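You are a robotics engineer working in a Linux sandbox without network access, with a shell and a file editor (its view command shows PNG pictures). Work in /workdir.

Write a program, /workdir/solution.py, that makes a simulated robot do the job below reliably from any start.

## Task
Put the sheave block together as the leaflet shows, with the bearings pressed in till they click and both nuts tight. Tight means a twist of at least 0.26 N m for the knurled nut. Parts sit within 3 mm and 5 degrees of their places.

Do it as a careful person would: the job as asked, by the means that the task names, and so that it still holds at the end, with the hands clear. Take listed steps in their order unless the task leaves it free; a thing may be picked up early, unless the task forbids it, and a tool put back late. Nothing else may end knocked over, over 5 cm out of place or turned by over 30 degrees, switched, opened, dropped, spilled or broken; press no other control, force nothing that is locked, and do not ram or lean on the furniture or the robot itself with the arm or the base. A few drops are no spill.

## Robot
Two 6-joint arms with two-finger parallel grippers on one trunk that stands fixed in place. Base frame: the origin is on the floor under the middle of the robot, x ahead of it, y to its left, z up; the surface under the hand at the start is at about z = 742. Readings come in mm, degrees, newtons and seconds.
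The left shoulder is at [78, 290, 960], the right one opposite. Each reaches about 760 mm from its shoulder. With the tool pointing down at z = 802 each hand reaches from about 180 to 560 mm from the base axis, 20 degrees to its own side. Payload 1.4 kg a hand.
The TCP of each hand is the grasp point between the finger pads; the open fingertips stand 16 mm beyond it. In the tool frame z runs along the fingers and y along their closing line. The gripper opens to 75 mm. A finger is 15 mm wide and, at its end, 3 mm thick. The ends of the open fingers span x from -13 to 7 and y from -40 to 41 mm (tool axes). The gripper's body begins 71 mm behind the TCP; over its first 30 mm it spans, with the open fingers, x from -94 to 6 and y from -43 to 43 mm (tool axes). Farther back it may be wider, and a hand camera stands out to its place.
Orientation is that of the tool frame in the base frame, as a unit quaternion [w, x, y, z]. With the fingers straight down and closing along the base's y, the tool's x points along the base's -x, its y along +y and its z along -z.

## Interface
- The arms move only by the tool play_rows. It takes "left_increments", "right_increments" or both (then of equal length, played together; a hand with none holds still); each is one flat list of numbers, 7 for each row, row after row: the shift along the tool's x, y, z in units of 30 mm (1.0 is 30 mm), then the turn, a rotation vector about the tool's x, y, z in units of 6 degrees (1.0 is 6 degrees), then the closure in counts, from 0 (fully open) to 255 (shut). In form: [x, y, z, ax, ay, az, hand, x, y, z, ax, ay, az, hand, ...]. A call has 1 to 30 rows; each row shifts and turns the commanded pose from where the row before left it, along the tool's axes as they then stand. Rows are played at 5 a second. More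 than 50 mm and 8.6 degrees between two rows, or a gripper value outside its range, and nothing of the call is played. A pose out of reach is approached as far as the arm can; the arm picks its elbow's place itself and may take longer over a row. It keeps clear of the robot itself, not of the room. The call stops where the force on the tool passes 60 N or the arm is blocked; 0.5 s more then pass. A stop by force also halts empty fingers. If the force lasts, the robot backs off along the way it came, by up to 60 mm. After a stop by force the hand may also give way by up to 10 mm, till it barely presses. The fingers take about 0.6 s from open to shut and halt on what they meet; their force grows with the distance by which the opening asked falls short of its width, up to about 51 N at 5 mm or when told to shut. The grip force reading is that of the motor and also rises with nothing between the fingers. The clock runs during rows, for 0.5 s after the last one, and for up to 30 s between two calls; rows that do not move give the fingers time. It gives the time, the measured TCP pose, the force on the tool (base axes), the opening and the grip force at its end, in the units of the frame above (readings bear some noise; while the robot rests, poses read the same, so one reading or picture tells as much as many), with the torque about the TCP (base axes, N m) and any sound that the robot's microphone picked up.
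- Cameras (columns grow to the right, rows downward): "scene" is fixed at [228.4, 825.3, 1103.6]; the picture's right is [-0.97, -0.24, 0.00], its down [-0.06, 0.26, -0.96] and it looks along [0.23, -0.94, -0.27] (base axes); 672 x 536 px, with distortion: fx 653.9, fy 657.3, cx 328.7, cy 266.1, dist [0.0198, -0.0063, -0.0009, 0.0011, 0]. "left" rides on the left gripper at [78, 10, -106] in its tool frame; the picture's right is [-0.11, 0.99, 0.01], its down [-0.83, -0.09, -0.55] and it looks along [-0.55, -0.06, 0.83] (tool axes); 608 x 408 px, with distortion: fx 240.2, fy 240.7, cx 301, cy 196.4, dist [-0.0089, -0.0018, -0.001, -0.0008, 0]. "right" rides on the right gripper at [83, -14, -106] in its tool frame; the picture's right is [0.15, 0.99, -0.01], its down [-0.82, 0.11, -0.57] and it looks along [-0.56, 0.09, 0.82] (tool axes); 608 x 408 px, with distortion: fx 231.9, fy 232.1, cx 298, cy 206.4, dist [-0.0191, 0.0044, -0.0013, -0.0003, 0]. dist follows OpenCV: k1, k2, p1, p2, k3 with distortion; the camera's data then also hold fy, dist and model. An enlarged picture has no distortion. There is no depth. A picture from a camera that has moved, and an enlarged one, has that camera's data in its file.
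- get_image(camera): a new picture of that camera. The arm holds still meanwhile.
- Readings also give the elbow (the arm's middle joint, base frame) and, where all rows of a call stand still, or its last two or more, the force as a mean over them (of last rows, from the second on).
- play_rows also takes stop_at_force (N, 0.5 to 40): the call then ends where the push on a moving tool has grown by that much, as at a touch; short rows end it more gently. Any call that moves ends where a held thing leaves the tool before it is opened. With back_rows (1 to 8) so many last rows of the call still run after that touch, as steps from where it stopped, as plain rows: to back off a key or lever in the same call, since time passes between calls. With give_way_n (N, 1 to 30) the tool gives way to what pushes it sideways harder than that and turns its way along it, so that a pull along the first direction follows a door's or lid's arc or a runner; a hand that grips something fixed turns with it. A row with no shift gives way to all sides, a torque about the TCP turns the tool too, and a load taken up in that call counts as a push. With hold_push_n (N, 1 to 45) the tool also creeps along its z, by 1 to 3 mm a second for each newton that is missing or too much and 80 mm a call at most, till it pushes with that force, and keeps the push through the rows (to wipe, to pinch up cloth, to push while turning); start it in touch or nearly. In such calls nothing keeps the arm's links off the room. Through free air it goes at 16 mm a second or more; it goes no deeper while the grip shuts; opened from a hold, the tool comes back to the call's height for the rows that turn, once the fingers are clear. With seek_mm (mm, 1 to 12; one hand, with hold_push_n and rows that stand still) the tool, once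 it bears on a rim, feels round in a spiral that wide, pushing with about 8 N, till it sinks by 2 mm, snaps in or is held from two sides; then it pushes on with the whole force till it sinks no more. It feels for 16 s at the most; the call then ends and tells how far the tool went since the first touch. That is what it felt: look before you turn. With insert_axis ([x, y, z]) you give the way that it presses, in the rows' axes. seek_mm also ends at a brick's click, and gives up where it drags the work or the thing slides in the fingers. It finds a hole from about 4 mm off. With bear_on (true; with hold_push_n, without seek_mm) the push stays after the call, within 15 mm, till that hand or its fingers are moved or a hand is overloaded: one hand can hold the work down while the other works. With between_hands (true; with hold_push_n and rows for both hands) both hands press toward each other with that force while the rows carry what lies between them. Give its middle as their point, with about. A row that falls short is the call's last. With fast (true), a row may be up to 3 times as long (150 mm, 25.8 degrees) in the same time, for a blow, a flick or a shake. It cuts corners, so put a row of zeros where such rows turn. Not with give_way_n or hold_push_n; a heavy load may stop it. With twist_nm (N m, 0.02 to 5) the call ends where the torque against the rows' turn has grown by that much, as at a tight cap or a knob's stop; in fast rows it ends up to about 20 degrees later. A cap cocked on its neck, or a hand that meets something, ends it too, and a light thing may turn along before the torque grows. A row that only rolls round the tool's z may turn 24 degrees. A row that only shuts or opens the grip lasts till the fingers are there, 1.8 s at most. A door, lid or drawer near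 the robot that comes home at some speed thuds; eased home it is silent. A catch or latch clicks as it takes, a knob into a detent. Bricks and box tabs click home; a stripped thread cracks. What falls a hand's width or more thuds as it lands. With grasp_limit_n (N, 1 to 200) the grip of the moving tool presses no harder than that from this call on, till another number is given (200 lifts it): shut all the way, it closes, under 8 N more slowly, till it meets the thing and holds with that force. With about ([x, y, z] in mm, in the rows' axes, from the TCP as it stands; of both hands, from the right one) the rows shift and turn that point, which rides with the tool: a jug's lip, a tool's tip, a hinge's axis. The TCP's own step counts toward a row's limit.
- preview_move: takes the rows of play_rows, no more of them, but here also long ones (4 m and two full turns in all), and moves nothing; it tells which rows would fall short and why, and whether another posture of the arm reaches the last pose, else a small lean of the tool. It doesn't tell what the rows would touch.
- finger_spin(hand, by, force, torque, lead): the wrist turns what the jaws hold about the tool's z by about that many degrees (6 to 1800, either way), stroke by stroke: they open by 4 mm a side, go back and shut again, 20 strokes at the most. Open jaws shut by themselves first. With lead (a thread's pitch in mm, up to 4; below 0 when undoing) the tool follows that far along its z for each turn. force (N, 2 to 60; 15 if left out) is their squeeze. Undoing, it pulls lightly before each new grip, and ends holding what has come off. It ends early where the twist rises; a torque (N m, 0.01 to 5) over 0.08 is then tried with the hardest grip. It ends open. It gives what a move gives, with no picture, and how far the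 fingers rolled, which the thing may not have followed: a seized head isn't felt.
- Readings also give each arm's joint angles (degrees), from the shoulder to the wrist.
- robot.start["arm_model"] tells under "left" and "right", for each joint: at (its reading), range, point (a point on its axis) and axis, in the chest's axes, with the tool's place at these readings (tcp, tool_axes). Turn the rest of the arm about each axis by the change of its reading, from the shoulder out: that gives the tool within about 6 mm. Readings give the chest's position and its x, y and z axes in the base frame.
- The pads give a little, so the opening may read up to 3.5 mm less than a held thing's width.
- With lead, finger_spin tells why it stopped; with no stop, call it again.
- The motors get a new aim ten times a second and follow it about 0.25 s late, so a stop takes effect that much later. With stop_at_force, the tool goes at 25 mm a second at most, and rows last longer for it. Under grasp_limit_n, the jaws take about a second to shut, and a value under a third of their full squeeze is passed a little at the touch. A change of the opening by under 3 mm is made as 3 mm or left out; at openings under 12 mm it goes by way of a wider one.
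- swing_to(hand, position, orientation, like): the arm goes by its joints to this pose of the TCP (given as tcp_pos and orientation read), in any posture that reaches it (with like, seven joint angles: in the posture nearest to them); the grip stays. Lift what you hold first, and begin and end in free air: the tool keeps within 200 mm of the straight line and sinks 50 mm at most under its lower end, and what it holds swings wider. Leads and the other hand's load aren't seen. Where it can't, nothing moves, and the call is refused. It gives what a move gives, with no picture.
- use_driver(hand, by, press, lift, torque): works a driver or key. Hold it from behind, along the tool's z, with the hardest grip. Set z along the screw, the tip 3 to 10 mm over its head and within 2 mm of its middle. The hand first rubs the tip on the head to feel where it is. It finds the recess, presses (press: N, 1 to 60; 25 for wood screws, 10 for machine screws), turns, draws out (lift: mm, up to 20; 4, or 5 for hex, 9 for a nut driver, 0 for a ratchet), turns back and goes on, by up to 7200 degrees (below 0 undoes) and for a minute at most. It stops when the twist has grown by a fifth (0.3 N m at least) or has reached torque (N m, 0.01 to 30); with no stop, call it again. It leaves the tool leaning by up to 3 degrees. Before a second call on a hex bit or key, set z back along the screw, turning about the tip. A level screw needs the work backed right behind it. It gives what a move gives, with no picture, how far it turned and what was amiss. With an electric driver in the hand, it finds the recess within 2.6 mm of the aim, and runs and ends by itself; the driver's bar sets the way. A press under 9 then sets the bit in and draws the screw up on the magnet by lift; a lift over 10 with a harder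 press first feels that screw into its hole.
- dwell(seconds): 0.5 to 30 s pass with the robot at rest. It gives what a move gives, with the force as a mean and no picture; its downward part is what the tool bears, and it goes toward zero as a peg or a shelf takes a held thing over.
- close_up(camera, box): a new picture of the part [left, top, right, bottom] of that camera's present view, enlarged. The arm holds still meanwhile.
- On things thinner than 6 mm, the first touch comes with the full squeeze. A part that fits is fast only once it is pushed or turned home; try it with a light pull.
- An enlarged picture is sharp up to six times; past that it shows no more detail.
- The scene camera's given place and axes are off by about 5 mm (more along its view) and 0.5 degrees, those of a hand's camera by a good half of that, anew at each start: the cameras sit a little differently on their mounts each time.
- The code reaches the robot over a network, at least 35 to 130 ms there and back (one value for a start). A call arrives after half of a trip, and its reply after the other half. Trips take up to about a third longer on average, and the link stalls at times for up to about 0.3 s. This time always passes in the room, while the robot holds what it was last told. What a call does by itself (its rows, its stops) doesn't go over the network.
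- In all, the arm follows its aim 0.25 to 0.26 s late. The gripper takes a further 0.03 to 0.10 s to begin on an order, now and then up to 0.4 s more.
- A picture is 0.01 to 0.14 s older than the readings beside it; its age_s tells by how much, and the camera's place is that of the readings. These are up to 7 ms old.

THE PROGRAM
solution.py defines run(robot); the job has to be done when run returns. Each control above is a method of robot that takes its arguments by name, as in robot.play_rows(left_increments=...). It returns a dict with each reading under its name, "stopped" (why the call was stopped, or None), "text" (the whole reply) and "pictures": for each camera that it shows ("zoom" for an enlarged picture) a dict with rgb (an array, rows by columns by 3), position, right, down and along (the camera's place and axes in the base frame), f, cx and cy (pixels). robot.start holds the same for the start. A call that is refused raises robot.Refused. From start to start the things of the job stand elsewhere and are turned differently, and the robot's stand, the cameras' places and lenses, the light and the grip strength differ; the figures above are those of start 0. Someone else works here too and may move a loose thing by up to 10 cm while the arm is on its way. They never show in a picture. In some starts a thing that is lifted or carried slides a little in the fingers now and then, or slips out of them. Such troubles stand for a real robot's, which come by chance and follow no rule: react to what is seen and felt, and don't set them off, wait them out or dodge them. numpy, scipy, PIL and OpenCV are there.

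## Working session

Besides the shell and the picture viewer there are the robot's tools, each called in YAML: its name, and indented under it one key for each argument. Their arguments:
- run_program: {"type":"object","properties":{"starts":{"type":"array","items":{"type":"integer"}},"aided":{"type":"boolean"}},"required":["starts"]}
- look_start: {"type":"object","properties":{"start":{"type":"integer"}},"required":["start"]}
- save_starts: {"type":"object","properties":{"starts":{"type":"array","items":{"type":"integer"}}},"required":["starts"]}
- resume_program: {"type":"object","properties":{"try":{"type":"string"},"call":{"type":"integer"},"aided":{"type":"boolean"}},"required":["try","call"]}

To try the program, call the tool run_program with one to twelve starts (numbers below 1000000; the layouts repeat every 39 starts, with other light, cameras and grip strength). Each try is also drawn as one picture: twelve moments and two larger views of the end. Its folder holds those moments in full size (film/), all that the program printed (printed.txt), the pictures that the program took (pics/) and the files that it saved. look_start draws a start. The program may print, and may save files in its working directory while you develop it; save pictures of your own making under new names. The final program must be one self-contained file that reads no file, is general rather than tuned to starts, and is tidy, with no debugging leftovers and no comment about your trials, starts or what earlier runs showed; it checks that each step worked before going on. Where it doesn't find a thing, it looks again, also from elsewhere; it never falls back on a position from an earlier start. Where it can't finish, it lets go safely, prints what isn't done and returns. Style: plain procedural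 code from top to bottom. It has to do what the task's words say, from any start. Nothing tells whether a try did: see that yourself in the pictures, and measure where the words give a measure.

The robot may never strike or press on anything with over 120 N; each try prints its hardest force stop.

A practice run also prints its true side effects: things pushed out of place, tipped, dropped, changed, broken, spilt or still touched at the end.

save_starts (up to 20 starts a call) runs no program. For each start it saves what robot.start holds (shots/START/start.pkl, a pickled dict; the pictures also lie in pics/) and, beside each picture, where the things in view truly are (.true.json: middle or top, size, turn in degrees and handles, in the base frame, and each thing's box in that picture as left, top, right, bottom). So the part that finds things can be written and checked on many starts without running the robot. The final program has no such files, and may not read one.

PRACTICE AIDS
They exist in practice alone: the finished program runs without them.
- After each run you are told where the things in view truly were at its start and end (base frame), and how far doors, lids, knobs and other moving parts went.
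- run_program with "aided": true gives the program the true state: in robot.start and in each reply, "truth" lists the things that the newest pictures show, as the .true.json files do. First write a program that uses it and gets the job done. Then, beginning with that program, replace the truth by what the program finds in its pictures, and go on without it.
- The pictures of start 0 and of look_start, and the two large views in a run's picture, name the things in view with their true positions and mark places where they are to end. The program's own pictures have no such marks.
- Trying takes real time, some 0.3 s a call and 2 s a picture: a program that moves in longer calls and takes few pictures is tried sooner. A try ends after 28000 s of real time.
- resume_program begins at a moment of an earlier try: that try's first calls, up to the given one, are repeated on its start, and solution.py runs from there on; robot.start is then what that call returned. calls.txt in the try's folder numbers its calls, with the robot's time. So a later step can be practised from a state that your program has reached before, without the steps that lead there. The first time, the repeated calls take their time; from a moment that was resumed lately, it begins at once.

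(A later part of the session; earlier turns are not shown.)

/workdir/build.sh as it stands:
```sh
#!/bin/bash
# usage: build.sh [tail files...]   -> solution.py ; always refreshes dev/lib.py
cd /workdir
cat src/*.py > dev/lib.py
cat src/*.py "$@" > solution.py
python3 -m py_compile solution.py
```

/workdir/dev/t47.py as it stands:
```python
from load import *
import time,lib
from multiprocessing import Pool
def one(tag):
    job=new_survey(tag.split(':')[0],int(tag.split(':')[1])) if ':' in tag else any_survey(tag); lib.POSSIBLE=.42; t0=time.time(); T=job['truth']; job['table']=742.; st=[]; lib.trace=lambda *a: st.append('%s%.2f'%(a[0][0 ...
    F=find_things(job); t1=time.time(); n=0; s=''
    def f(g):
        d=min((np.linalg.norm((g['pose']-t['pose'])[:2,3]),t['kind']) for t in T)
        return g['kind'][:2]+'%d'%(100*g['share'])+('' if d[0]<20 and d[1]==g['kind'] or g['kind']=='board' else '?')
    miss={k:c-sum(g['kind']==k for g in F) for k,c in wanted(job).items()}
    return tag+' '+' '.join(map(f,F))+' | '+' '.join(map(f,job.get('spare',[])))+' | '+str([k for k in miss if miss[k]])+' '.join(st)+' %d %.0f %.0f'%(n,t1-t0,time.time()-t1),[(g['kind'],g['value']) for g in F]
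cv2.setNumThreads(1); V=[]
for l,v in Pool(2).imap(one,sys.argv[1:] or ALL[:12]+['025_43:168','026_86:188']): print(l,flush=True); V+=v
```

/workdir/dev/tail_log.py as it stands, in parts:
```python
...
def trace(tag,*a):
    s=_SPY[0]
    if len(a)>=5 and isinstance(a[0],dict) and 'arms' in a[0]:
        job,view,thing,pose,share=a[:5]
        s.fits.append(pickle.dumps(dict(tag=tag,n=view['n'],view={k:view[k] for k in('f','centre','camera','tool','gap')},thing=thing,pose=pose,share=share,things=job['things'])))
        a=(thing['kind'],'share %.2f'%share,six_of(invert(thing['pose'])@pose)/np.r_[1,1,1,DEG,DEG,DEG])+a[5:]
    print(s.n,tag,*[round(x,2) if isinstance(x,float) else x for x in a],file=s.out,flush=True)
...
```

```bash
cd /workdir && cat src/70_survey.py src/80_steps.py; cat dev/tail_log.py; sed -i 's/find_things(job,20)/find_things(job)/' dev/t47.py; (time OMP_NUM_THREADS=1 python3 dev/t47.py) 2>&1 | tail -30
```

```text
# ---------------------------------------------------------------- looking round
def rise(job, arm):
    """Lifts the hand straight up from where it starts, above all that may stand beside it."""
    place = apply(tool_pose(arm), PINCH)
    bearing, reach = bearing_from(arm, place), np.clip(np.linalg.norm((place - arm["base"])[:2]), 240, 420)
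    tilt = max(20, reach / 14) * DEG
    swing(job, arm, joints_for(arm, around_shoulder(arm, bearing, reach, PARKED[2], tilt, -bearing / 2)))


def go_if_free(job, arm, pose):
    """Takes the hand to a pose from which to look, unless that is near a stand or behind one."""
    place = apply(pose, PINCH)
    inner = around_shoulder(arm, bearing_from(arm, place), 260, place[2], hand_angles(pose)[1])
    ways = route(job, arm, raised(job, arm, tool_pose(arm)), pose), [inner, pose]
    if min(way_margin(job, arm, way) for way in ways) < 20:
        return False
    travel(job, arm, pose)
    return True


def take_tiles(job, arm, station):
    """Enlarged pictures of all the table that the camera shows."""
    for left, top in product((0, 0.3125, 0.625), (0, 0.27)):
        box = np.array([left, top, left + 0.375, top + 0.375]) * np.tile(arm["lens"]["size"], 2)
        job["views"].append(dict(take_picture(job, arm, box), station=station))


def missing(job, enough):
    return [kind for kind, count in wanted(job).items()
            if sum(thing["kind"] == kind and thing["share"] > enough for thing in job["things"]) < count]


def look_round(job, rounds):
    """Finds the loose things, going on to the next round of lookouts while any is missing or unclear."""
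    aside = np.array([6, 12, 0, 0, 10]) * np.sin(2.0 * job["surveys"])     # never twice from the same places
    job["surveys"] += 1
    for lookouts in rounds:
        for arm, lookout in product(job["arms"], lookouts):
            arm["grip"] = FULL_GAP
            if go_if_free(job, arm, lookout_pose(arm, *lookout + aside)):
                take_tiles(job, arm, len(job["stations"] or job["views"]))
                if job["stations"]:
                    link_views(job, take_picture(job, arm))
        job["things"] = find_things(job)
        trace("found", *[f"{t['kind'][:2]}{100 * t['share']:.0f}" for t in job["things"]], missing(job, SURE))  #D
        if not missing(job, SURE):
            break
    if "plate" in missing(job, 0):
        raise Trouble("the wall plate is not to be seen")
    job["plate"] = job["things"][0]


def look_from_low(job, place):
    """Adds pictures in the postures of the work itself to the calibration."""
    for arm in job["arms"]:
        far, bearing = np.linalg.norm((place - arm["base"])[:2]), bearing_from(arm, place)
        for reach, tilt, roll in ((min(far - 70, 500), 15, 0), (min(far - 30, 490), 10, 70),
                                  (min(far - 30, 490), 10, -70), (min(far, 570), 32, 0), (330, 15, 0)):
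            pose = around_shoulder(arm, bearing, reach, job["table"] + 125, tilt * DEG, roll * DEG)
            if far < 720 and go_if_free(job, arm, pose):
                link_views(job, take_picture(job, arm))


def survey(job):
    """Calibrates the arms and finds the stands and the parts."""
    for arm in job["arms"]:
        rise(job, arm)
        move(job, arm, lookout_pose(arm, *FIRST_LOOKOUTS[-2]), step=40)
    for arm in job["arms"]:
        tips = []
        for lookout in FIRST_LOOKOUTS:
            move(job, arm, lookout_pose(arm, *lookout), step=40)
            if lookout in HIGH_LOOKOUTS:
                take_tiles(job, arm, len(job["stations"]))
            link_views(job, take_picture(job, arm))
            tips.append(zoom_on(job, arm, apply(tool_pose(arm), [[6, -45, 5], [6, 45, 5]]), 8))
        arm["parked"] = True
        find_fingertips(arm, tips)
    calibrate(job)
    stands = find_stands(job)
    job["clutter"] = points_on(stands)
    look_round(job, ([], LOW_LOOKOUTS))
    look_from_low(job, job["plate"]["pose"][:3, 3])
    calibrate(job, part_links(job))
    for stand in stands:
        refit(job, job["stations"], stand)
    for thing in job["things"]:
        refit(job, views_of(job["views"], thing)[:5], thing)
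    job.update(clutter=points_on(stands), home=job["plate"]["pose"][:3, 3], views=[], stations=[])


def survey_again(job):
    """Finds all the loose things anew; what has been put on the wall plate goes where that goes."""
    before, job["views"] = job["plate"]["pose"], []
    for arm in job["arms"]:
        park(job, arm)
    look_round(job, (HIGH_LOOKOUTS, LOW_LOOKOUTS))
    for thing in job["things"]:
        refit(job, views_of(job["views"], thing)[:5], thing)
    if job["placed"]:
        job["placed"]["pose"] = job["plate"]["pose"] @ invert(before) @ job["placed"]["pose"]
        job["things"].append(job["placed"])
    job.update(stale=False, views=[])


# ---------------------------------------------------------------- the job
def farthest_axle(job, plate_pose):
    return max(min(np.linalg.norm((apply(plate_pose, (x, 0, 0)) - arm["base"])[:2]) for arm in job["arms"])
               for x, _, _ in AXLES + MIDDLE_POST)


def draw_plate_in(job, least_gain):
    """Slides a wall plate that lies at the end of the arms' reach a little nearer, by its middle post."""
    plate = job["plate"]
    points = obstacles(job, plate["pose"][:3, 3], plate)
    size = np.array(plate["shape"]["slabs"][0][:2])

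    def room(pose):
        return np.max(abs(apply(invert(pose), points)[:, :2]) - size, axis=1).min(initial=99)

    goal, least = plate["pose"], min(16, room(plate["pose"]))
    for angle in np.arange(-60, 61, 15) * DEG:
        for length in range(5, 50, 5):
            pose = shifted(plate["pose"], turn("z", angle) @ (-length, 0, 0))
            if room(pose) < least or np.linalg.norm(pose[:3, 3] - job["home"]) > LONGEST_SLIDE:
                break
            if farthest_axle(job, pose) < farthest_axle(job, goal):
                goal = pose
    if farthest_axle(job, plate["pose"]) < max(EASY_REACH, farthest_axle(job, goal) + least_gain):
        return
    post = {"kind": "post", "pose": plate["pose"]}
    plan = plan_carry(job, post, plate["pose"])
    if plan["cost"] < np.inf:
        arm, shift = plan["arm"], goal[:3, 3] - plate["pose"][:3, 3]
        trace("drag", arm["name"], plan["tilt"] / DEG, shift)  #D
        arm["grip"] = opening_for(post)
        travel(job, arm, raised(job, arm, grip_pose(post, post["pose"], plan["take"], plan["tilt"])))
        must_see(job, arm, plate)
        settle_at(job, arm, grip_pose(post, plate["pose"], plan["take"], plan["tilt"]))
        set_grip(job, arm, 0, grasp_limit_n=200)
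        grip, gone = tool_pose(arm), np.zeros(3)
        for share in np.linspace(1, 1 + 40 / np.linalg.norm(shift), 6):
            if arm["gap"] > 3 and (shift - gone) @ unit(shift) > 6:
                play(job, arm, list(np.linspace(arm["aim"], joints_for(arm, shifted(grip, share * shift)), 6)))
                gone = (apply(tool_pose(arm), PINCH) - apply(grip, PINCH)) * (1, 1, 0)
                trace(" ", gone, job["reply"][arm["name"] + "_ft_force"])  #D
        plate["pose"] = shifted(plate["pose"], gone)
        let_go(job, arm, opening_for(post))
        must_see(job, arm, plate)


def choose_part(job, kind, posts, release):
    """A plan to put a part of this kind on one of these posts; an awkward part is first brought nearer."""
    plan = plan_step(job, kind, posts, release)
    if plan["cost"] > 8 and kind != "cover":
        relay = plan_relay(job, plan["thing"], job["plate"]["pose"] @ make_pose((plan["post"][0], 0, release)))
        if relay["cost"] + 3 < plan["cost"]:
            trace("relay", relay["arm"]["name"], relay["cost"], plan["cost"], relay["spot"][:3, 3])  #D
            pick(job, relay)
            put_down(job, relay["arm"], make_pose(relay["spot"][:3, 3], turn("z", relay["put"])))
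            plan = plan_step(job, kind, posts, release)
    if plan["cost"] == np.inf:
        job["stale"] = True
        raise Trouble(f"no hand can take the {kind} to its post")
    trace("plan", plan["arm"]["name"], plan["cost"], np.array([plan["tilt"], plan["take"], plan["put"]]) / DEG, plan["along"])  #D
    return plan


def free_hands(job):
    """Puts back what a hand holds, and lifts the hands off the work."""
    for arm in job["arms"]:
        if holds(arm):
            put_down(job, arm, arm["source"])
        elif not arm["parked"]:
            job["stale"] |= arm["held"] is not None
            let_go(job, arm, min(max(arm["gap"] + 10, arm["grip"]), FULL_GAP))


def recover(job, plan, seat):
    """Gets the hands free, and finds out where things are if one was not where it should be."""
    free_hands(job)
    if job["stale"]:
        survey_again(job)
        if plan and not job["placed"] and plan["thing"]["kind"] in missing(job, SURE):
            thing, (x, _, top) = plan["thing"], plan["post"]    # it may be on its post after all
            thing["pose"] = job["plate"]["pose"] @ make_pose((x, 0, seat))
            grip = grip_pose(thing, thing["pose"], plan["put"], plan["tilt"])
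            travel(job, plan["arm"], raised(job, plan["arm"], grip))
            height_on_post(job, plan["arm"], thing, x, np.arange(seat, top + 4, 7))
            job["things"].append(thing)
            job["placed"] = thing


def fit_part(job, kind, posts, seat):
    """Puts a part on one of these posts and gets it home, in several attempts if need be; gives the post."""
    plan, snaps, release = None, job["snaps"], seat + RELEASE.get(kind, 1)
    for attempt in range(ATTEMPTS):
        try:
            if attempt:
                recover(job, plan, seat)
            if not job["placed"]:
                if any(step[0] == "pillar" for step in job["todo"]):
                    draw_plate_in(job, 8 if kind == "pillar" else 20)
                plan = choose_part(job, kind, posts, release)
                pick(job, plan)
                thread_on(job, plan, release)
                job["placed"] = plan["thing"]
                let_go(job, plan["arm"], opening_for(plan["thing"]))
            if kind == "nut":
                screw_down(job, plan["thing"], plan["post"][0], seat)
            else:
                ease_down(job, plan, seat)
            if kind == "bearing":
                press_home(job, plan["thing"], snaps)
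            build_in(job, plan["thing"], plan["post"][0], seat)
            return plan["post"]
        except Trouble as trouble:
            trace("TROUBLE", str(trouble))  #D
            print(f"Attempt {attempt + 1} at a {kind} failed: {trouble}.")
    raise Trouble(f"a {kind} could not be fitted in {ATTEMPTS} attempts")


def assemble(job):
    while job["todo"]:
        kind, posts, seat = job["todo"][0]
        checkpoint(job, kind)  #D
        posts.remove(fit_part(job, kind, posts, seat))
        if not posts:
            del job["todo"][0]


def withdraw(job):
    for _ in range(3):
        try:
            free_hands(job)
            for arm in job["arms"]:
                park(job, arm)
            return
        except Trouble as trouble:
            print(f"While the hands were drawn back, {trouble}.")


def run(robot):
    job = new_job(robot)
    try:
        survey(job)
        assemble(job)
        print("The sheave block is together: both bearings clicked and both nuts are tight.")
    except (Trouble, robot.Refused) as trouble:
        left = ", ".join(f"{len(posts)} x {kind}" for kind, posts, _ in job["todo"])
        print(f"Not finished, as {trouble}. Still to be fitted: {left}.")
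    withdraw(job)


import pickle, time as _time, traceback, base64, zlib
np.set_printoptions(precision=2,suppress=True,linewidth=200)
_SPY=[None]
def _strip(r): return {k:(v if k!='pictures' else {c:{a:b for a,b in p.items() if a!='rgb'} for c,p in v.items()}) for k,v in r.items()}
class Spy:
    def __init__(s,robot):
        s.r=robot; s.start=robot.start; s.Refused=robot.Refused; s.log=[]; s.n=0; s.out=open('dev.txt','w'); _SPY[0]=s; s.cks={}; s.fits=[]; s.t0=_time.time()
    def __getattr__(s,name):
        def f(**kw):
            t=_time.time(); s.n+=1
            r=getattr(s.r,name)(**kw)
            s.log.append((name,kw,_strip(r),_time.time()-t))
            extra=[(k,v) for k,v in r.items() if not k.startswith(('left_','right_','chest','text','time','truth','pictures')) and 'joints allow' not in k and not k.startswith(('stops so','stopped in')) and v]
            if extra: trace('TEXT',extra)
            return r
        return f
    def dump(s):
        pickle.dump((_strip(s.start),s.log),open('log.pkl','wb')); pickle.dump(s.cks,open('cks.pkl','wb')); pickle.dump(s.fits,open('fits.pkl','wb')); s.out.flush()
def trace(tag,*a):
    s=_SPY[0]
    if len(a)>=5 and isinstance(a[0],dict) and 'arms' in a[0]:
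        job,view,thing,pose,share=a[:5]
        s.fits.append(pickle.dumps(dict(tag=tag,n=view['n'],view={k:view[k] for k in('f','centre','camera','tool','gap')},thing=thing,pose=pose,share=share,things=job['things'])))
        a=(thing['kind'],'share %.2f'%share,six_of(invert(thing['pose'])@pose)/np.r_[1,1,1,DEG,DEG,DEG])+a[5:]
    print(s.n,tag,*[round(x,2) if isinstance(x,float) else x for x in a],file=s.out,flush=True)
def checkpoint(job,tag=''):
    s=_SPY[0]
    s.cks[s.n]=pickle.dumps({k:([] if k in('views','stations','links') else _strip(v) if k=='reply' else v) for k,v in job.items() if k not in('robot','maps')})
    trace('CHECKPOINT',tag,'t=%d real=%d'%(job['reply']['time'],_time.time()-s.t0))
def restore(robot,blob,n):
    job=pickle.loads(zlib.decompress(base64.b64decode(blob))); job["robot"]=robot; robot.n=n; robot.start["n0"]=n
    for t in job['things']:
        if t['kind'] in SHAPES and t['kind']!='plate': t['shape']=SHAPES[t['kind']]
    for t in list(job['things']):
        if 'seat' in t: build_in(job,t,t['seat'][0,3],{24:25,40:41}.get(t['seat'][2,3],t['seat'][2,3]))
    return job
KIND={'pulley wall plate':'plate','cover plate':'cover','brass spacer':'spacer','pulley sheave':'sheave','flanged bearing':'bearing','steel pillar':'pillar','keeper roller':'roller','thick washer':'washer','knurled nut':'nut'}
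def truth_things(R):
    out={}
    for r in [R.start]+[l[2] for l in R.log]:
        for t in r.get('truth') or []:
            if t['name'] in KIND:
                k=KIND[t['name']]; out.setdefault((k,tuple(t['centre'])),dict(kind=k,shape=SHAPES[k],pose=make_pose(t['centre'][:2]+[t['foot_top_z'][0]],turn('z',t['yaw']*DEG*(k in('plate','cover'))))))
    return list(out.values())
RESUME=None
_run=run
def main(robot,job):
    if job is None: return _run(robot)
    for k,v in (('placed',None),('stale',False)): job.setdefault(k,v)
    for a in job['arms']: steady(job,a)
    try: assemble(job)
    except Trouble as t: print('gave up',t)
    withdraw(job)
def run(robot):
    robot=Spy(robot)
    try: main(robot,restore(robot,*RESUME) if RESUME else None)
    except Exception as e: print(repr(e)); trace('EXC',traceback.format_exc())
    robot.dump()
015_0 pl79 bo88 co85 sh79 pi82 ro89 ro88 nu85 nu83? be86 be81 wa75 wa74 sp85 sp83 sp82 sp81 | bo44 co43? pi42? | ['sheave'] 0 18 0
015_1 pl74 bo84 co75 sh82 sh80 pi63 ro87 ro84 nu89 nu84? be82 be79 wa72 wa68 sp82 sp79 sp75 sp72 | bo45 bo44 co42? | [] 0 19 0
015_20 pl73 bo83 co81 sh73 sh67 pi78 ro91 ro89 nu93 nu88 be74 be72 wa66 wa61 sp77 sp76 sp59 | bo42 co43? pi42? | ['spacer'] 0 17 0
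022_42 pl75 bo84 co88 sh81 sh75 pi76 ro85 ro75 nu89 nu89? be86 be79 wa75 wa72 sp84 sp83 sp81 sp79 | bo42 pi45? pi42? nu46? nu43? | [] 0 18 0
022_44 pl74 bo83 co82 sh79 sh74 pi83 ro86 ro84 nu89 nu89 be80 be77 wa71 wa71 sp84 sp83 sp82 sp81 | bo46 bo42 co44? wa42? | [] 0 18 0
022_45 pl76 bo88 co84 sh79 sh76 ro85 ro84 nu87 nu86? be84 be83 wa75 wa74 sp81 sp81 sp81 sp77 | bo59 bo46 bo42 | ['pillar'] 0 18 0
022_51 pl74 bo89 co82 sh80 sh79 pi80 ro90 ro88 nu85? nu84 be88 be69 wa75 wa72 sp80 sp78 sp78 sp71 | bo53 bo48 bo42 co45? wa43? | [] 0 18 0
022_57 pl75 bo86 co83 sh80 sh78 pi82 ro90 ro76 nu88? nu86 be81 be77 wa76 wa72 sp81 sp81 sp80 sp70 | bo53 bo42 co45? nu49? | [] 0 18 0
022_68 pl74 bo88 co89 sh78 sh77 pi79 ro90 ro82 nu89 nu88? be77 wa73 wa72 sp81 sp77 sp76 sp73 | bo50 bo45 bo43 co46? | ['bearing'] 0 18 0
022_74 pl76 bo85 co86 sh81 sh79 pi81 ro93 ro88 nu83 nu80 be84 be72 wa75 wa74 sp83 sp80 sp77 sp76 | bo64 bo45 bo44 pi44? nu46? be42? wa42? | [] 0 18 0
022_77 pl73 bo83 co83 sh80 sh77 pi76 ro86 ro77 nu87 nu84 be70 be66 wa70 wa68 sp80 sp79 sp77 sp75 | co46? | [] 0 18 0
008_4 pl70 bo88 co79 sh78 ro89 ro85 nu46? be88 wa76 wa75 sp80 sp80 sp80 sp78 | bo45 | ['sheave', 'pillar', 'nut', 'bearing'] 0 16 0
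025_43:168 pl68 bo73 co83 sh69 sh57 pi77 ro90 ro86 nu91 nu87 be86 be82 wa79 wa76 sp82 sp75 sp71 sp68 | nu46? nu44? | [] 0 21 0
026_86:188 pl72 bo91 co81 sh79 sh78 pi78 ro92 ro73 nu84 nu84 be83 be63 wa81 wa78 sp83 sp80 sp74 sp72 | bo48 bo47 nu50? wa48? | [] 0 23 0

real	2m16.008s
user	4m25.112s
sys	0m1.978s
```

```bash
cd /workdir && python3 - <<'E'
import sys; sys.path.insert(0,'dev')
from ed import *
s=open('dev/tail_log.py').read()
s=s.replace("""trace('CHECKPOINT',tag,'t=%d real=%d'%(job['reply']['time'],_time.time()-s.t0))""","""import resource; trace('CHECKPOINT',tag,'t=%d real=%d'%(job['reply']['time'],_time.time()-s.t0),'mb=%d cpu=%d'%(resource.getrusage(0).ru_maxrss/1024,_time.process_time()))""")
open('dev/tail_log.py','w').write(s)
E
./build.sh dev/tail_log.py; cat dev/t61.py; cat dev/sum.py; cat dev/lg.sh; cat dev/ed.py; free -m; df -h /workdir | tail -1; du -sh runs
```

```text
from load import *
import lib,resource,time
t0=time.process_time()
def tr(*a): print(*[x for x in a if isinstance(x,(str,list))],'| MB',resource.getrusage(0).ru_maxrss//1024,'cpu %.0f'%(time.process_time()-t0))
lib.trace=lambda *a: tr(*a) if a[0] in('leaflet','found') else 0
R=Replay('runs/026_start86'); job=new_job(R); tr('start')
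import cProfile,pstats
pr=cProfile.Profile(); pr.runcall(lib.survey,job)
for k,v in sorted(pstats.Stats(pr).stats.items(),key=lambda kv:-kv[1][3])[:16]: print(k[2],'%.0f'%v[3],end='; ')
import sys,glob,re
for d in sorted(glob.glob('/workdir/runs/%s_start*'%sys.argv[1]),key=lambda d:int(d.split('start')[-1])):
    out=[];pk=0;t='';lo=[]
    for l in open(d+'/dev.txt'):
        w=l.split()
        if len(w)<2: continue
        if w[1]=='CHECKPOINT': out.append('| %s@%s'%(w[2][:3],w[0])); t=' '.join(w[3:])
        elif w[1]=='plan': out.append(w[2][0].upper()+re.search(r'\[\s*(\d+)',l).group(1))
        elif w[1]=='peck': out[-1]+='.'
        elif w[1] in('relay','drag','press'): out.append(w[1])
        elif w[1]=='h': out[-1]+='+'
        elif w[1]=='stroke': out.append('s'+w[4])
        elif w[1]=='turn': out[-1]+=','
        elif w[1]=='tight': out[-1]+='t'
        elif w[1]=='TROUBLE': out.append('<<%s %s>>'%(w[0],' '.join(w[2:])[:110]))
        elif w[1]=='TEXT' and 'heard' in l: out.append(re.search(r"'heard', '([^']*)",l).group(1))
        elif w[1]=='EXC': out.append('EXC')
        last=l
    print(d.split('/')[-1],' '.join(out),t,last[:150].strip() if 'EXC' in out else '')
#!/bin/bash
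# lg.sh 022_42 from to
awk -v a=$2 -v b=$3 '$1+0>=a && $1+0<=b' /workdir/runs/${1/_/_start}/dev.txt | sed -E 's/ +/ /g; s/\[ /[/g; s/ \]/]/g; s/share //; s/([0-9]\.[0-9])[0-9]/\1/g' | cut -c1-130
def sub(p,*pairs):
    p='/workdir/src/'+p; s=open(p).read()
    for a,b in zip(pairs[::2],pairs[1::2]):
        assert s.count(a)==1,(p,a,s.count(a)); s=s.replace(a,b)
    open(p,'w').write(s)
def func(p,name,text):
    import re
    p='/workdir/src/'+p; s=open(p).read()
    m=re.search(r'^def '+name+r'\(.*?\n\n\n',s,re.S|re.M); assert m,name
    open(p,'w').write(s[:m.start()]+(text.strip('\n')+'\n\n\n' if text else '')+s[m.end():])
               total        used        free      shared  buff/cache   available
Mem:            3984         366        3094          13         750        3618
Swap:              0           0           0
/dev/vda        252G  3.8G   78G   5% /
1.9G	runs
```

run_program:
  starts: [199,233,198,224,208,213,211,202]

```text
start 199: the program ran to its end; ended at 1028 s after 763 calls; force stops 1, the hardest at 64 N; side effects: none; picture: runs/027_start199/film.png
truly, at the start (base frame, mm): pulley wall plate middle [448.0, -403.0, 773.0], turned -70.0 degrees; cover plate middle [323.0, -405.0, 751.0], turned 93.0 degrees; steel pillar middle [259.0, -359.0, 760.0], turned -1.0 degrees; brass spacer middle [411.0, 40.0, 742.0], turned -83.0 degrees; brass spacer middle [456.0, -574.0, 742.0], turned 108.0 degrees; pulley sheave middle [426.0, -824.0, 746.0], turned 169.0 degrees; keeper roller middle [365.0, -216.0, 759.0], turned -58.0 degrees; thick washer middle [457.0, -107.0, 754.0], turned -111.0 degrees; brass spacer middle [374.0, -594.0, 742.0], turned 94.0 degrees; brass spacer middle [509.0, -369.0, 742.0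], turned 149.0 degrees; pulley sheave middle [456.0, -632.0, 746.0], turned 174.0 degrees; keeper roller middle [429.0, -261.0, 759.0], turned 165.0 degrees; thick washer middle [438.0, -160.0, 754.0], turned 84.0 degrees; flanged bearing middle [323.0, -251.0, 745.0], turned 36.0 degrees; knurled nut middle [335.0, -767.0, 744.0], turned 114.0 degrees; flanged bearing middle [409.0, -580.0, 745.0], turned 75.0 degrees
truly, at the end (base frame, mm): pulley wall plate middle [447.0, -403.0, 773.0], turned -70.0 degrees; cover plate middle [447.0, -403.0, 790.0], turned 110.0 degrees; steel pillar middle [447.0, -403.0, 766.0], turned 51.0 degrees; pulley sheave middle [465.0, -454.0, 762.0], turned -177.0 degrees; keeper roller middle [479.0, -491.0, 765.0], turned -98.0 degrees; pulley sheave middle [429.0, -353.0, 762.0], turned -173.0 degrees; keeper roller middle [416.0, -315.0, 765.0], turned 156.0 degrees; flanged bearing middle [465.0, -454.0, 770.0], turned -17.0 degrees; knurled nut middle [465.0, -454.0, 803.0], turned 148.0 degrees; flanged bearing middle [429.0, -353.0, 770.0], turned 88.0 degrees; knurled nut middle [429.0, -352.0, 803.0], turned -166.0 degrees; cover rest middle [325.0, -400.0, 743.0], turned -88.0 degrees; leaflet middle [395.0, 314.0, 870.0], turned 91.0 degrees
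While pressing a bearing in, the right arm stopped: stopped in row 10 (right hand): the force on the tool passed its limit at 64 N (the readings are from after the stop); the commanded pose is now the measured one.
The sheave block is together: both bearings clicked and both nuts are tight.

start 233: the program ran to its end; ended at 1675 s after 1665 calls; force stops 0; side effects: none; picture: runs/027_start233/film.png
truly, at the start (base frame, mm): pulley wall plate middle [559.0, -13.0, 775.0], turned -97.0 degrees; cover plate middle [455.0, -4.0, 753.0], turned 94.0 degrees; steel pillar middle [450.0, 213.0, 761.0], turned -106.0 degrees; brass spacer middle [554.0, 198.0, 744.0], turned 76.0 degrees; brass spacer middle [464.0, -169.0, 744.0], turned -86.0 degrees; pulley sheave middle [624.0, -165.0, 748.0], turned -73.0 degrees; keeper roller middle [557.0, 296.0, 769.0], turned 129.0 degrees; thick washer middle [542.0, 354.0, 756.0], turned -82.0 degrees; brass spacer middle [466.0, -226.0, 744.0], turned 165.0 degrees; brass spacer middle [625.0, 193.0, 744.0], turned 89.0 degrees; pulley sheave middle [654.0, -330.0, 748.0], turned -56.0 degrees; keeper roller middle [404.0, 139.0, 761.0], turned -89.0 degrees; thick washer middle [518.0, 303.0, 756.0], turned 97.0 degrees; flanged bearing middle [654.0, -27.0, 747.0], turned 151.0 degrees; knurled nut middle [654.0, 120.0, 746.0], turned -53.0 degrees; flanged bearing middle [526.0, -216.0, 747.0], turned -129.0 degrees
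truly, at the end (base frame, mm): pulley wall plate middle [547.0, -28.0, 775.0], turned -99.0 degrees; cover plate middle [547.0, -27.0, 792.0], turned 81.0 degrees; steel pillar middle [547.0, -27.0, 767.0], turned -127.0 degrees; brass spacer middle [555.0, 26.0, 785.0], turned 59.0 degrees; pulley sheave middle [539.0, -81.0, 764.0], turned -33.0 degrees; keeper roller middle [562.0, 65.0, 767.0], turned 103.0 degrees; thick washer middle [556.0, 25.0, 796.0], turned -116.0 degrees; brass spacer middle [556.0, 26.0, 750.0], turned 96.0 degrees; pulley sheave middle [556.0, 26.0, 764.0], turned 0.0 degrees; keeper roller middle [533.0, -121.0, 767.0], turned -133.0 degrees; thick washer middle [539.0, -73.0, 805.0], turned 81.0 degrees; flanged bearing middle [556.0, 26.0, 772.0], turned 135.0 degrees; knurled nut middle [654.0, 120.0, 746.0], turned -53.0 degrees; flanged bearing middle [539.0, -81.0, 772.0], turned -135.0 degrees; knurled nut middle [502.0, 183.0, 746.0], turned 53.0 degrees; leaflet middle [474.0, 718.0, 871.0], turned 86.0 degrees
Attempt 1 at a sheave failed: the right arm stopped: stopped in row 9 (right hand): the held thing left the tool; the commanded pose is now the measured one.
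Attempt 1 at a bearing failed: the bearing is not where it was.
Attempt 1 at a washer failed: the washer is not on its post.
Attempt 2 at a washer failed: the wall plate is not to be seen.
Attempt 3 at a washer failed: the wall plate is not to be seen.
Attempt 4 at a washer failed: the wall plate is not to be seen.
Attempt 5 at a washer failed: the wall plate is not to be seen.
Attempt 6 at a washer failed: the wall plate is not to be seen.
Attempt 7 at a washer failed: the wall plate is not to be seen.
Attempt 8 at a washer failed: the wall plate is not to be seen.
Not finished, as a washer could not be fitted in 8 attempts. Still to be fitted: 1 x washer, 2 x nut.

start 198: the program ran to its end; ended at 1544 s after 1186 calls; force stops 0; side effects: none; picture: runs/027_start198/film.png
truly, at the start (base frame, mm): pulley wall plate middle [571.0, -38.0, 776.0], turned -84.0 degrees; cover plate middle [423.0, -19.0, 753.0], turned 101.0 degrees; steel pillar middle [400.0, 149.0, 762.0], turned 148.0 degrees; brass spacer middle [653.0, -330.0, 744.0], turned -84.0 degrees; brass spacer middle [565.0, -290.0, 744.0], turned 140.0 degrees; pulley sheave middle [619.0, -212.0, 748.0], turned -35.0 degrees; keeper roller middle [433.0, 378.0, 762.0], turned 67.0 degrees; thick washer middle [522.0, 302.0, 757.0], turned 72.0 degrees; brass spacer middle [545.0, 155.0, 744.0], turned 155.0 degrees; brass spacer middle [468.0, 91.0, 744.0], turned 139.0 degrees; pulley sheave middle [569.0, -386.0, 748.0], turned 24.0 degrees; keeper roller middle [617.0, 127.0, 762.0], turned -61.0 degrees; thick washer middle [510.0, 243.0, 757.0], turned 116.0 degrees; flanged bearing middle [469.0, -200.0, 747.0], turned -86.0 degrees; knurled nut middle [452.0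, -272.0, 746.0], turned -132.0 degrees; flanged bearing middle [364.0, -23.0, 747.0], turned 126.0 degrees
truly, at the end (base frame, mm): pulley wall plate middle [560.0, -40.0, 776.0], turned -92.0 degrees; cover plate middle [560.0, -40.0, 793.0], turned 88.0 degrees; steel pillar middle [560.0, -40.0, 768.0], turned 115.0 degrees; brass spacer middle [559.0, -94.0, 785.0], turned -65.0 degrees; pulley sheave middle [562.0, 14.0, 764.0], turned 1.0 degrees; keeper roller middle [563.0, 54.0, 768.0], turned 21.0 degrees; thick washer middle [559.0, -94.0, 796.0], turned 42.0 degrees; brass spacer middle [562.0, 14.0, 785.0], turned 111.0 degrees; brass spacer middle [562.0, 14.0, 750.0], turned 140.0 degrees; pulley sheave middle [559.0, -94.0, 764.0], turned 85.0 degrees; keeper roller middle [558.0, -134.0, 768.0], turned -121.0 degrees; thick washer middle [561.0, 14.0, 796.0], turned 86.0 degrees; flanged bearing middle [559.0, -94.0, 772.0], turned -91.0 degrees; knurled nut middle [559.0, -94.0, 805.0], turned -127.0 degrees; flanged bearing middle [562.0, 14.0, 772.0], turned 120.0 degrees; knurled nut middle [562.0, 14.0, 805.0], turned 118.0 degrees
Attempt 1 at a spacer failed: the spacer is not where it was.
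While pressing a bearing in, the right arm stopped: stopped in row 12 (right hand): the arm was blocked; the commanded pose is now the measured one.
Attempt 1 at a spacer failed: the spacer does not sit in the fingers as it was taken.
Attempt 1 at a cover failed: the cover does not go onto its post.
Attempt 2 at a cover failed: the cover does not go onto its post.
Attempt 1 at a washer failed: the plate is not where it was.
Attempt 1 at a nut failed: the right arm stopped: stopped in row 2 (right hand): the held thing left the tool; the commanded pose is now the measured one.
The sheave block is together: both bearings clicked and both nuts are tight.

start 224: the program ran to its end; ended at 1343 s after 945 calls; force stops 0; side effects: none; picture: runs/027_start224/film.png
truly, at the start (base frame, mm): pulley wall plate middle [591.0, -66.0, 772.0], turned -87.0 degrees; cover plate middle [429.0, -136.0, 750.0], turned 77.0 degrees; steel pillar middle [485.0, 123.0, 759.0], turned -126.0 degrees; brass spacer middle [547.0, 355.0, 741.0], turned -47.0 degrees; brass spacer middle [472.0, -385.0, 741.0], turned 43.0 degrees; pulley sheave middle [565.0, -298.0, 745.0], turned 13.0 degrees; keeper roller middle [426.0, 182.0, 758.0], turned -135.0 degrees; thick washer middle [593.0, 231.0, 754.0], turned -119.0 degrees; brass spacer middle [385.0, -267.0, 741.0], turned -1.0 degrees; brass spacer middle [617.0, 69.0, 741.0], turned 160.0 degrees; pulley sheave middle [478.0, -287.0, 745.0], turned -80.0 degrees; keeper roller middle [488.0, -39.0, 758.0], turned 155.0 degrees; thick washer middle [587.0, 178.0, 754.0], turned -107.0 degrees; flanged bearing middle [505.0, -9.0, 744.0], turned -119.0 degrees; knurled nut middle [517.0, 181.0,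 743.0], turned 162.0 degrees; flanged bearing middle [578.0, -416.0, 744.0], turned 154.0 degrees
truly, at the end (base frame, mm): pulley wall plate middle [554.0, -91.0, 772.0], turned -66.0 degrees; cover plate middle [554.0, -92.0, 789.0], turned 114.0 degrees; steel pillar middle [554.0, -91.0, 765.0], turned -149.0 degrees; brass spacer middle [532.0, -42.0, 782.0], turned -101.0 degrees; pulley sheave middle [532.0, -42.0, 761.0], turned 89.0 degrees; keeper roller middle [515.0, -5.0, 764.0], turned -150.0 degrees; thick washer middle [532.0, -42.0, 793.0], turned -119.0 degrees; brass spacer middle [576.0, -141.0, 747.0], turned 28.0 degrees; pulley sheave middle [576.0, -141.0, 761.0], turned -2.0 degrees; keeper roller middle [592.0, -177.0, 764.0], turned 143.0 degrees; thick washer middle [576.0, -141.0, 793.0], turned -130.0 degrees; flanged bearing middle [576.0, -141.0, 769.0], turned -152.0 degrees; knurled nut middle [532.0, -42.0, 802.0], turned 146.0 degrees; knurled nut middle [576.0, -141.0, 801.0], turned 95.0 degrees
While pressing a bearing in, the right arm stopped: stopped in row 12 (right hand): the arm was blocked; the commanded pose is now the measured one.
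Attempt 1 at a bearing failed: the plate is not where it was.
While pressing a bearing in, the right arm stopped: stopped in row 12 (right hand): the arm was blocked; the commanded pose is now the measured one.
The sheave block is together: both bearings clicked and both nuts are tight.

start 208: the program ran to its end; ended at 1173 s after 802 calls; force stops 0; side effects: none; picture: runs/027_start208/film.png
truly, at the start (base frame, mm): pulley wall plate middle [575.0, -10.0, 773.0], turned -97.0 degrees; cover plate middle [432.0, -11.0, 750.0], turned 87.0 degrees; steel pillar middle [491.0, 350.0, 759.0], turned -67.0 degrees; brass spacer middle [438.0, 201.0, 741.0], turned 93.0 degrees; brass spacer middle [642.0, -53.0, 741.0], turned -27.0 degrees; pulley sheave middle [503.0, -223.0, 745.0], turned -106.0 degrees; keeper roller middle [499.0, 21.0, 759.0], turned 108.0 degrees; thick washer middle [571.0, 238.0, 754.0], turned -84.0 degrees; brass spacer middle [498.0, 177.0, 741.0], turned -75.0 degrees; brass spacer middle [436.0, -176.0, 741.0], turned 17.0 degrees; pulley sheave middle [570.0, -359.0, 745.0], turned 166.0 degrees; keeper roller middle [650.0, 74.0, 759.0], turned 8.0 degrees; thick washer middle [577.0, 179.0, 754.0], turned -84.0 degrees; flanged bearing middle [541.0, 327.0, 744.0], turned 142.0 degrees; knurled nut middle [614.0, -184.0, 743.0], turned 35.0 degrees; flanged bearing middle [359.0, -311.0, 744.0], turned -55.0 degrees
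truly, at the end (base frame, mm): pulley wall plate middle [557.0, -29.0, 773.0], turned -98.0 degrees; cover plate middle [557.0, -28.0, 790.0], turned 82.0 degrees; steel pillar middle [557.0, -28.0, 765.0], turned -105.0 degrees; brass spacer middle [565.0, 25.0, 782.0], turned 84.0 degrees; brass spacer middle [549.0, -82.0, 782.0], turned -7.0 degrees; pulley sheave middle [549.0, -82.0, 761.0], turned -59.0 degrees; keeper roller middle [543.0, -121.0, 765.0], turned 81.0 degrees; thick washer middle [565.0, 25.0, 793.0], turned -94.0 degrees; brass spacer middle [565.0, 25.0, 747.0], turned -93.0 degrees; brass spacer middle [549.0, -82.0, 747.0], turned -7.0 degrees; pulley sheave middle [565.0, 25.0, 761.0], turned -145.0 degrees; keeper roller middle [571.0, 64.0, 765.0], turned 1.0 degrees; thick washer middle [549.0, -82.0, 793.0], turned -96.0 degrees; flanged bearing middle [565.0, 25.0, 769.0], turned 130.0 degrees; knurled nut middle [565.0, 25.0, 802.0], turned 49.0 degrees; flanged bearing middle [549.0, -82.0, 769.0], turned 32.0 degrees
While pressing a bearing in, the right arm stopped: stopped in row 12 (right hand): the arm was blocked; the commanded pose is now the measured one.
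The sheave block is together: both bearings clicked and both nuts are tight.

start 213: the program ran to its end; ended at 1202 s after 791 calls; force stops 0; side effects: none; picture: runs/027_start213/film.png
truly, at the start (base frame, mm): pulley wall plate middle [553.0, 27.0, 770.0], turned -68.0 degrees; cover plate middle [443.0, 33.0, 747.0], turned 105.0 degrees; steel pillar middle [458.0, 199.0, 756.0], turned 115.0 degrees; brass spacer middle [394.0, 155.0, 738.0], turned -66.0 degrees; brass spacer middle [514.0, -70.0, 738.0], turned -171.0 degrees; pulley sheave middle [581.0, -300.0, 742.0], turned -118.0 degrees; keeper roller middle [382.0, 257.0, 756.0], turned -88.0 degrees; thick washer middle [473.0, 362.0, 751.0], turned 116.0 degrees; brass spacer middle [502.0, -197.0, 738.0], turned 138.0 degrees; brass spacer middle [580.0, 149.0, 738.0], turned 153.0 degrees; pulley sheave middle [422.0, -189.0, 742.0], turned -23.0 degrees; keeper roller middle [638.0, 11.0, 756.0], turned -136.0 degrees; thick washer middle [483.0, 299.0, 751.0], turned -111.0 degrees; flanged bearing middle [439.0, -131.0, 741.0], turned 85.0 degrees; knurled nut middle [371.0, 195.0, 740.0], turned 142.0 degrees; flanged bearing middle [574.0, -216.0, 741.0], turned -106.0 degrees
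truly, at the end (base frame, mm): pulley wall plate middle [535.0, 5.0, 770.0], turned -74.0 degrees; cover plate middle [535.0, 5.0, 787.0], turned 106.0 degrees; steel pillar middle [535.0, 5.0, 762.0], turned 93.0 degrees; brass spacer middle [520.0, 57.0, 780.0], turned -23.0 degrees; brass spacer middle [550.0, -47.0, 780.0], turned -153.0 degrees; pulley sheave middle [521.0, 56.0, 758.0], turned -26.0 degrees; keeper roller middle [510.0, 95.0, 762.0], turned -110.0 degrees; thick washer middle [521.0, 57.0, 790.0], turned 108.0 degrees; brass spacer middle [521.0, 56.0, 744.0], turned 129.0 degrees; pulley sheave middle [550.0, -47.0, 758.0], turned -7.0 degrees; keeper roller middle [561.0, -86.0, 762.0], turned -144.0 degrees; thick washer middle [550.0, -47.0, 790.0], turned -120.0 degrees; flanged bearing middle [521.0, 56.0, 767.0], turned 112.0 degrees; knurled nut middle [521.0, 57.0, 799.0], turned 118.0 degrees; knurled nut middle [550.0, -47.0, 799.0], turned -130.0 degrees; leaflet middle [468.0, 778.0, 866.0], turned 76.0 degrees
While pressing a bearing in, the left arm stopped: stopped in row 12 (left hand): the arm was blocked; the commanded pose is now the measured one.
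While pressing a bearing in, the right arm stopped: stopped in row 12 (right hand): the arm was blocked; the commanded pose is now the measured one.
The sheave block is together: both bearings clicked and both nuts are tight.

start 211: the program ran to its end; ended at 1243 s after 874 calls; force stops 0; side effects: none; picture: runs/027_start211/film.png
truly, at the start (base frame, mm): pulley wall plate middle [538.0, -49.0, 772.0], turned -88.0 degrees; cover plate middle [417.0, -43.0, 750.0], turned -115.0 degrees; steel pillar middle [426.0, 175.0, 759.0], turned 60.0 degrees; brass spacer middle [628.0, -359.0, 741.0], turned 167.0 degrees; brass spacer middle [411.0, 84.0, 741.0], turned 65.0 degrees; pulley sheave middle [422.0, -177.0, 745.0], turned 32.0 degrees; keeper roller middle [509.0, 284.0, 758.0], turned -108.0 degrees; thick washer middle [535.0, 213.0, 754.0], turned -79.0 degrees; brass spacer middle [501.0, 137.0, 741.0], turned 34.0 degrees; brass spacer middle [394.0, 276.0, 741.0], turned 7.0 degrees; pulley sheave middle [422.0, -313.0, 745.0], turned 159.0 degrees; keeper roller middle [487.0, 97.0, 758.0], turned -180.0 degrees; thick washer middle [551.0, 154.0, 754.0], turned -98.0 degrees; flanged bearing middle [496.0, -492.0, 744.0], turned -129.0 degrees; knurled nut middle [465.0, 205.0, 743.0], turned 47.0 degrees; flanged bearing middle [632.0, -260.0, 744.0], turned -1.0 degrees
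truly, at the end (base frame, mm): pulley wall plate middle [535.0, -50.0, 772.0], turned -89.0 degrees; cover plate middle [535.0, -49.0, 789.0], turned -89.0 degrees; steel pillar middle [535.0, -50.0, 765.0], turned 37.0 degrees; brass spacer middle [535.0, -103.0, 782.0], turned -117.0 degrees; brass spacer middle [535.0, -103.0, 747.0], turned 34.0 degrees; pulley sheave middle [534.0, 4.0, 761.0], turned 74.0 degrees; keeper roller middle [534.0, 44.0, 764.0], turned -136.0 degrees; thick washer middle [535.0, 5.0, 793.0], turned -91.0 degrees; brass spacer middle [534.0, 4.0, 782.0], turned 10.0 degrees; brass spacer middle [534.0, 4.0, 747.0], turned 6.0 degrees; pulley sheave middle [535.0, -104.0, 761.0], turned -143.0 degrees; keeper roller middle [536.0, -144.0, 764.0], turned 155.0 degrees; thick washer middle [535.0, -103.0, 793.0], turned -110.0 degrees; knurled nut middle [534.0, 4.0, 802.0], turned 2.0 degrees; flanged bearing middle [534.0, 4.0, 769.0], turned 10.0 degrees; knurled nut middle [535.0, -104.0, 802.0], turned -18.0 degrees
Attempt 1 at a spacer failed: the fingers closed to 0.0 mm on the spacer.
While pressing a bearing in, the right arm stopped: stopped in row 12 (right hand): the arm was blocked; the commanded pose is now the measured one.
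While pressing a bearing in, the left arm stopped: stopped in row 12 (left hand): the arm was blocked; the commanded pose is now the measured one.
Attempt 1 at a spacer failed: the spacer does not sit in the fingers as it was taken.
The sheave block is together: both bearings clicked and both nuts are tight.

start 202: the program ran to its end; ended at 1333 s after 1371 calls; force stops 0; side effects: none; picture: runs/027_start202/film.png
truly, at the start (base frame, mm): pulley wall plate middle [528.0, -78.0, 769.0], turned -103.0 degrees; cover plate middle [381.0, -153.0, 747.0], turned 93.0 degrees; steel pillar middle [461.0, 96.0, 756.0], turned 38.0 degrees; brass spacer middle [469.0, 58.0, 738.0], turned -138.0 degrees; brass spacer middle [363.0, -450.0, 738.0], turned -178.0 degrees; pulley sheave middle [573.0, -279.0, 742.0], turned 168.0 degrees; keeper roller middle [388.0, 266.0, 755.0], turned -38.0 degrees; thick washer middle [549.0, 218.0, 750.0], turned -85.0 degrees; brass spacer middle [471.0, 240.0, 738.0], turned 56.0 degrees; brass spacer middle [596.0, -102.0, 738.0], turned 109.0 degrees; pulley sheave middle [406.0, -349.0, 742.0], turned -58.0 degrees; keeper roller middle [416.0, 117.0, 755.0], turned -78.0 degrees; thick washer middle [544.0, 154.0, 750.0], turned -91.0 degrees; flanged bearing middle [539.0, -325.0, 741.0], turned 173.0 degrees; knurled nut middle [491.0, -449.0, 740.0], turned -157.0 degrees; flanged bearing middle [445.0, 6.0, 741.0], turned -40.0 degrees
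truly, at the end (base frame, mm): pulley wall plate middle [499.0, -101.0, 769.0], turned -97.0 degrees; cover plate middle [499.0, -101.0, 786.0], turned 83.0 degrees; steel pillar middle [499.0, -102.0, 762.0], turned 18.0 degrees; brass spacer middle [492.0, -155.0, 779.0], turned 159.0 degrees; brass spacer middle [492.0, -155.0, 744.0], turned -145.0 degrees; pulley sheave middle [506.0, -48.0, 758.0], turned -141.0 degrees; keeper roller middle [511.0, -8.0, 761.0], turned -87.0 degrees; thick washer middle [551.0, 223.0, 752.0], turned -9.0 degrees; brass spacer middle [506.0, -48.0, 779.0], turned 19.0 degrees; brass spacer middle [506.0, -47.0, 744.0], turned 137.0 degrees; pulley sheave middle [492.0, -155.0, 758.0], turned -1.0 degrees; keeper roller middle [487.0, -194.0, 761.0], turned -112.0 degrees; thick washer middle [505.0, -47.0, 790.0], turned -96.0 degrees; knurled nut middle [491.0, -449.0, 740.0], turned -157.0 degrees; flanged bearing middle [506.0, -48.0, 766.0], turned 5.0 degrees; knurled nut middle [500.0, -387.0, 740.0], turned -2.0 degrees
Attempt 1 at a washer failed: the fingers closed to 10.4 mm on the washer.
Attempt 2 at a washer failed: the washer is not where it was.
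Attempt 3 at a washer failed: the wall plate is not to be seen.
Attempt 4 at a washer failed: the wall plate is not to be seen.
Attempt 5 at a washer failed: the wall plate is not to be seen.
Attempt 6 at a washer failed: the wall plate is not to be seen.
Attempt 7 at a washer failed: the wall plate is not to be seen.
Attempt 8 at a washer failed: the wall plate is not to be seen.
Not finished, as a washer could not be fitted in 8 attempts. Still to be fitted: 1 x washer, 2 x nut.
```

```bash
cd /workdir && python3 dev/sum.py 027
```

```text
027_start198 | spa@119 R31 <<125 the spacer is not where it was>> R31. | spa@197 L31. | she@220 R31. | she@243 R36. | bea@264 L26. press snap+ | bea@302 R31. press snap | spa@341 L26. <<360 the spacer does not sit in the fingers as it was taken>> L26.. | spa@392 R31. | pil@415 R36. | rol@436 L26. | rol@459 relay R31. | cov@501 L44.............. <<575 the cover does not go onto its post>> L44.............. <<654 the cover does not go onto its post>> L44. | was@684 L31 <<698 the plate is not where it was>> L31... | was@784 L44... | nut@814 L31. s17,,,,,,,,,,,,,,,,,,,tt | nut@994 R31. s17,,,,,,,,,,,,,,,,ttttttttt <<1157 the right arm stopped: stopped in row 2 (right hand): the held thing left the tool; the commanded pose is now >> s17ttttt t=1249 real=1783 mb=358 cpu=101 
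027_start199 | spa@157 R14. | spa@178 R20. | she@199 R14. | she@222 R36. | bea@244 R7. press snap | bea@287 R7. press snap | spa@322 R14.. | spa@348 R0.. | pil@372 R7. | rol@394 R14. | rol@415 R14. | cov@436 R14. | was@466 R14.. | was@491 R14.. | nut@516 R14. s23,,,,,,,,,,,,tt | nut@638 R20. s23,,,,,,,,,,,,tt t=806 real=1142 mb=307 cpu=80 
027_start202 | spa@119 drag R14.. | spa@157 R26. | she@179 R14. | she@202 R20. | bea@224 R14. press snap | bea@258 R20. press snap | spa@297 R26.. | spa@322 L31.. | pil@349 R26. | rol@373 R20. | rol@394 L26. | cov@417 R14.. | was@446 L31.. | was@471 L40 <<478 the fingers closed to 10.4 mm on the washer>> L40 <<484 the washer is not where it was>> <<626 the wall plate is not to be seen>> <<776 the wall plate is not to be seen>> <<926 the wall plate is not to be seen>> <<1068 the wall plate is not to be seen>> <<1218 the wall plate is not to be seen>> <<1368 the wall plate is not to be seen>> t=606 real=698 mb=243 cpu=58 
027_start208 | spa@119 L31. | spa@142 R31. | she@163 R31. | she@184 R40. | bea@204 L31. press snap+ | bea@243 R26. press snap | spa@283 L31. | spa@306 R36. | pil@329 drag L36. | rol@365 R26. | rol@387 L36. | cov@409 R36.. | was@446 L26. | was@468 L40. | nut@488 R26. s19,,,,,,,,,,,,,,,ttttt | nut@636 R36. s17,,,,,,,,,,,,,,,,,tttttt t=906 real=1265 mb=242 cpu=61 
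027_start211 | spa@119 R26. | spa@141 R31 <<150 the fingers closed to 0.0 mm on the spacer>> L31.... | she@185 R26. | she@207 R31. | bea@229 R20. press snap | bea@266 R31. press snap | spa@308 L26. | spa@329 R26 <<342 the spacer does not sit in the fingers as it was taken>> R31. | pil@372 R31. | rol@395 L26. | rol@418 R31. | cov@443 R36. | was@467 L31. | was@489 L40......... | nut@541 R26. s19,,,,,,,,,,,,,,ttttttttttttttt | nut@704 L31.. s17,,,,,,,,,,,,,,,,,tttttt t=968 real=1331 mb=242 cpu=64 
027_start213 | spa@119 L26. | spa@143 R31. | she@165 L36. | she@188 R36. | bea@211 L26. press snap | bea@252 R31.... press snap | spa@304 L20.. | spa@332 R31. | pil@356 drag L31... | rol@400 L20. | rol@423 R44.. | cov@449 L31. | was@472 L20. | was@494 L40. | nut@514 L20. s21,,,,,,,,,,,,,t | nut@643 R26. s19,,,,,,,,,,,,,,,t t=939 real=1235 mb=243 cpu=64 
027_start224 | spa@119 R26. | spa@142 R36. | she@163 R31. | she@185 R36. | bea@207 R26.. press snap | bea@256 drag <<271 the plate is not where it was>> R20. press snap | spa@369 L31.. | spa@395 R47.. | pil@422 R31. | rol@444 L26. | rol@466 R26. | cov@488 L40. | was@512 L36... | was@541 relay R31. | nut@581 R26. s19,,,,,,,,,,,,,,,,,tttttttttt | nut@746 L31. s19,,,,,,,,,,,,,,,ttttttttttttttttttttttttt,tt t=1023 real=1650 mb=360 cpu=83 
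027_start233 | spa@119 R26. | spa@140 L31. | she@162 R31. | she@184 R40 <<194 the right arm stopped: stopped in row 9 (right hand): the held thing left the tool; the commanded pose is now >> R40. | bea@267 R26 <<273 the bearing is not where it was>> R26. press snap | bea@372 R44. press snap | spa@407 R26. | spa@430 L31. | pil@452 drag L36. | rol@487 R26.. | rol@515 L31. | cov@538 R36.. | was@573 L31. | was@594 L40.............. <<668 the washer is not on its post>> <<810 the wall plate is not to be seen>> <<960 the wall plate is not to be seen>> <<1094 the wall plate is not to be seen>> <<1236 the wall plate is not to be seen>> <<1386 the wall plate is not to be seen>> <<1528 the wall plate is not to be seen>> <<1662 the wall plate is not to be seen>> t=794 real=882 mb=243 cpu=94 
```

```bash
cd /workdir && cat dev/show.py; dev/lg.sh 027_202 470 486; python3 dev/show.py 027_202:474,476,483,484
```

```text
from load import *
import sys
ims=[]
for a in sys.argv[1:]:
    r,ns=a.split(':'); ns=list(map(int,ns.split(','))); run=glob.glob('runs/'+r.replace('_','_start'))[0]
    ck=pickle.load(open(run+'/log.pkl','rb')); n0=ck[0].get('n0',0)
    for f in fits(run,n0):
        if f['n'] in ns: ims.append(overlay(f['view'],f['thing'],f['pose'],f['things'],1))
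montage('a',ims,2)
470 look plate 0.6 [-1.0 -0.2 0.5 0.0 0.1 -0.1]
471 seat washer 0.9 [0.4 0.1 -0.5 -1.3 0.6 0.]
471 seat washer 0.4 [0.3 -0.0 -5.3 0.0 0.2 0.]
471 CHECKPOINT washer t=606 real=698 mb=243 cpu=58
471 plan left 6.0 [40. -9.3 -36.2] 0
474 look washer 0.6 [0.4 0.6 -0.2 -0. -0.0 -0.]
476 look washer 0.8 [1.3 -0.0 -0.2 0.0 0.0 0.]
477 settle [-1.1 -0.2 -0.8]
478 shut 10.4 22.9
478 TROUBLE the fingers closed to 10.4 mm on the washer
480 plan left 8.0 [40. 40.7 -36.2] 0
483 look washer 0.2 [-0.9 0.4 -0.3 -0. -0. 0.]
484 look washer 0.3 [-0.9 0.4 -0.2 -0. -0.0 0.]
484 TROUBLE the washer is not where it was
```

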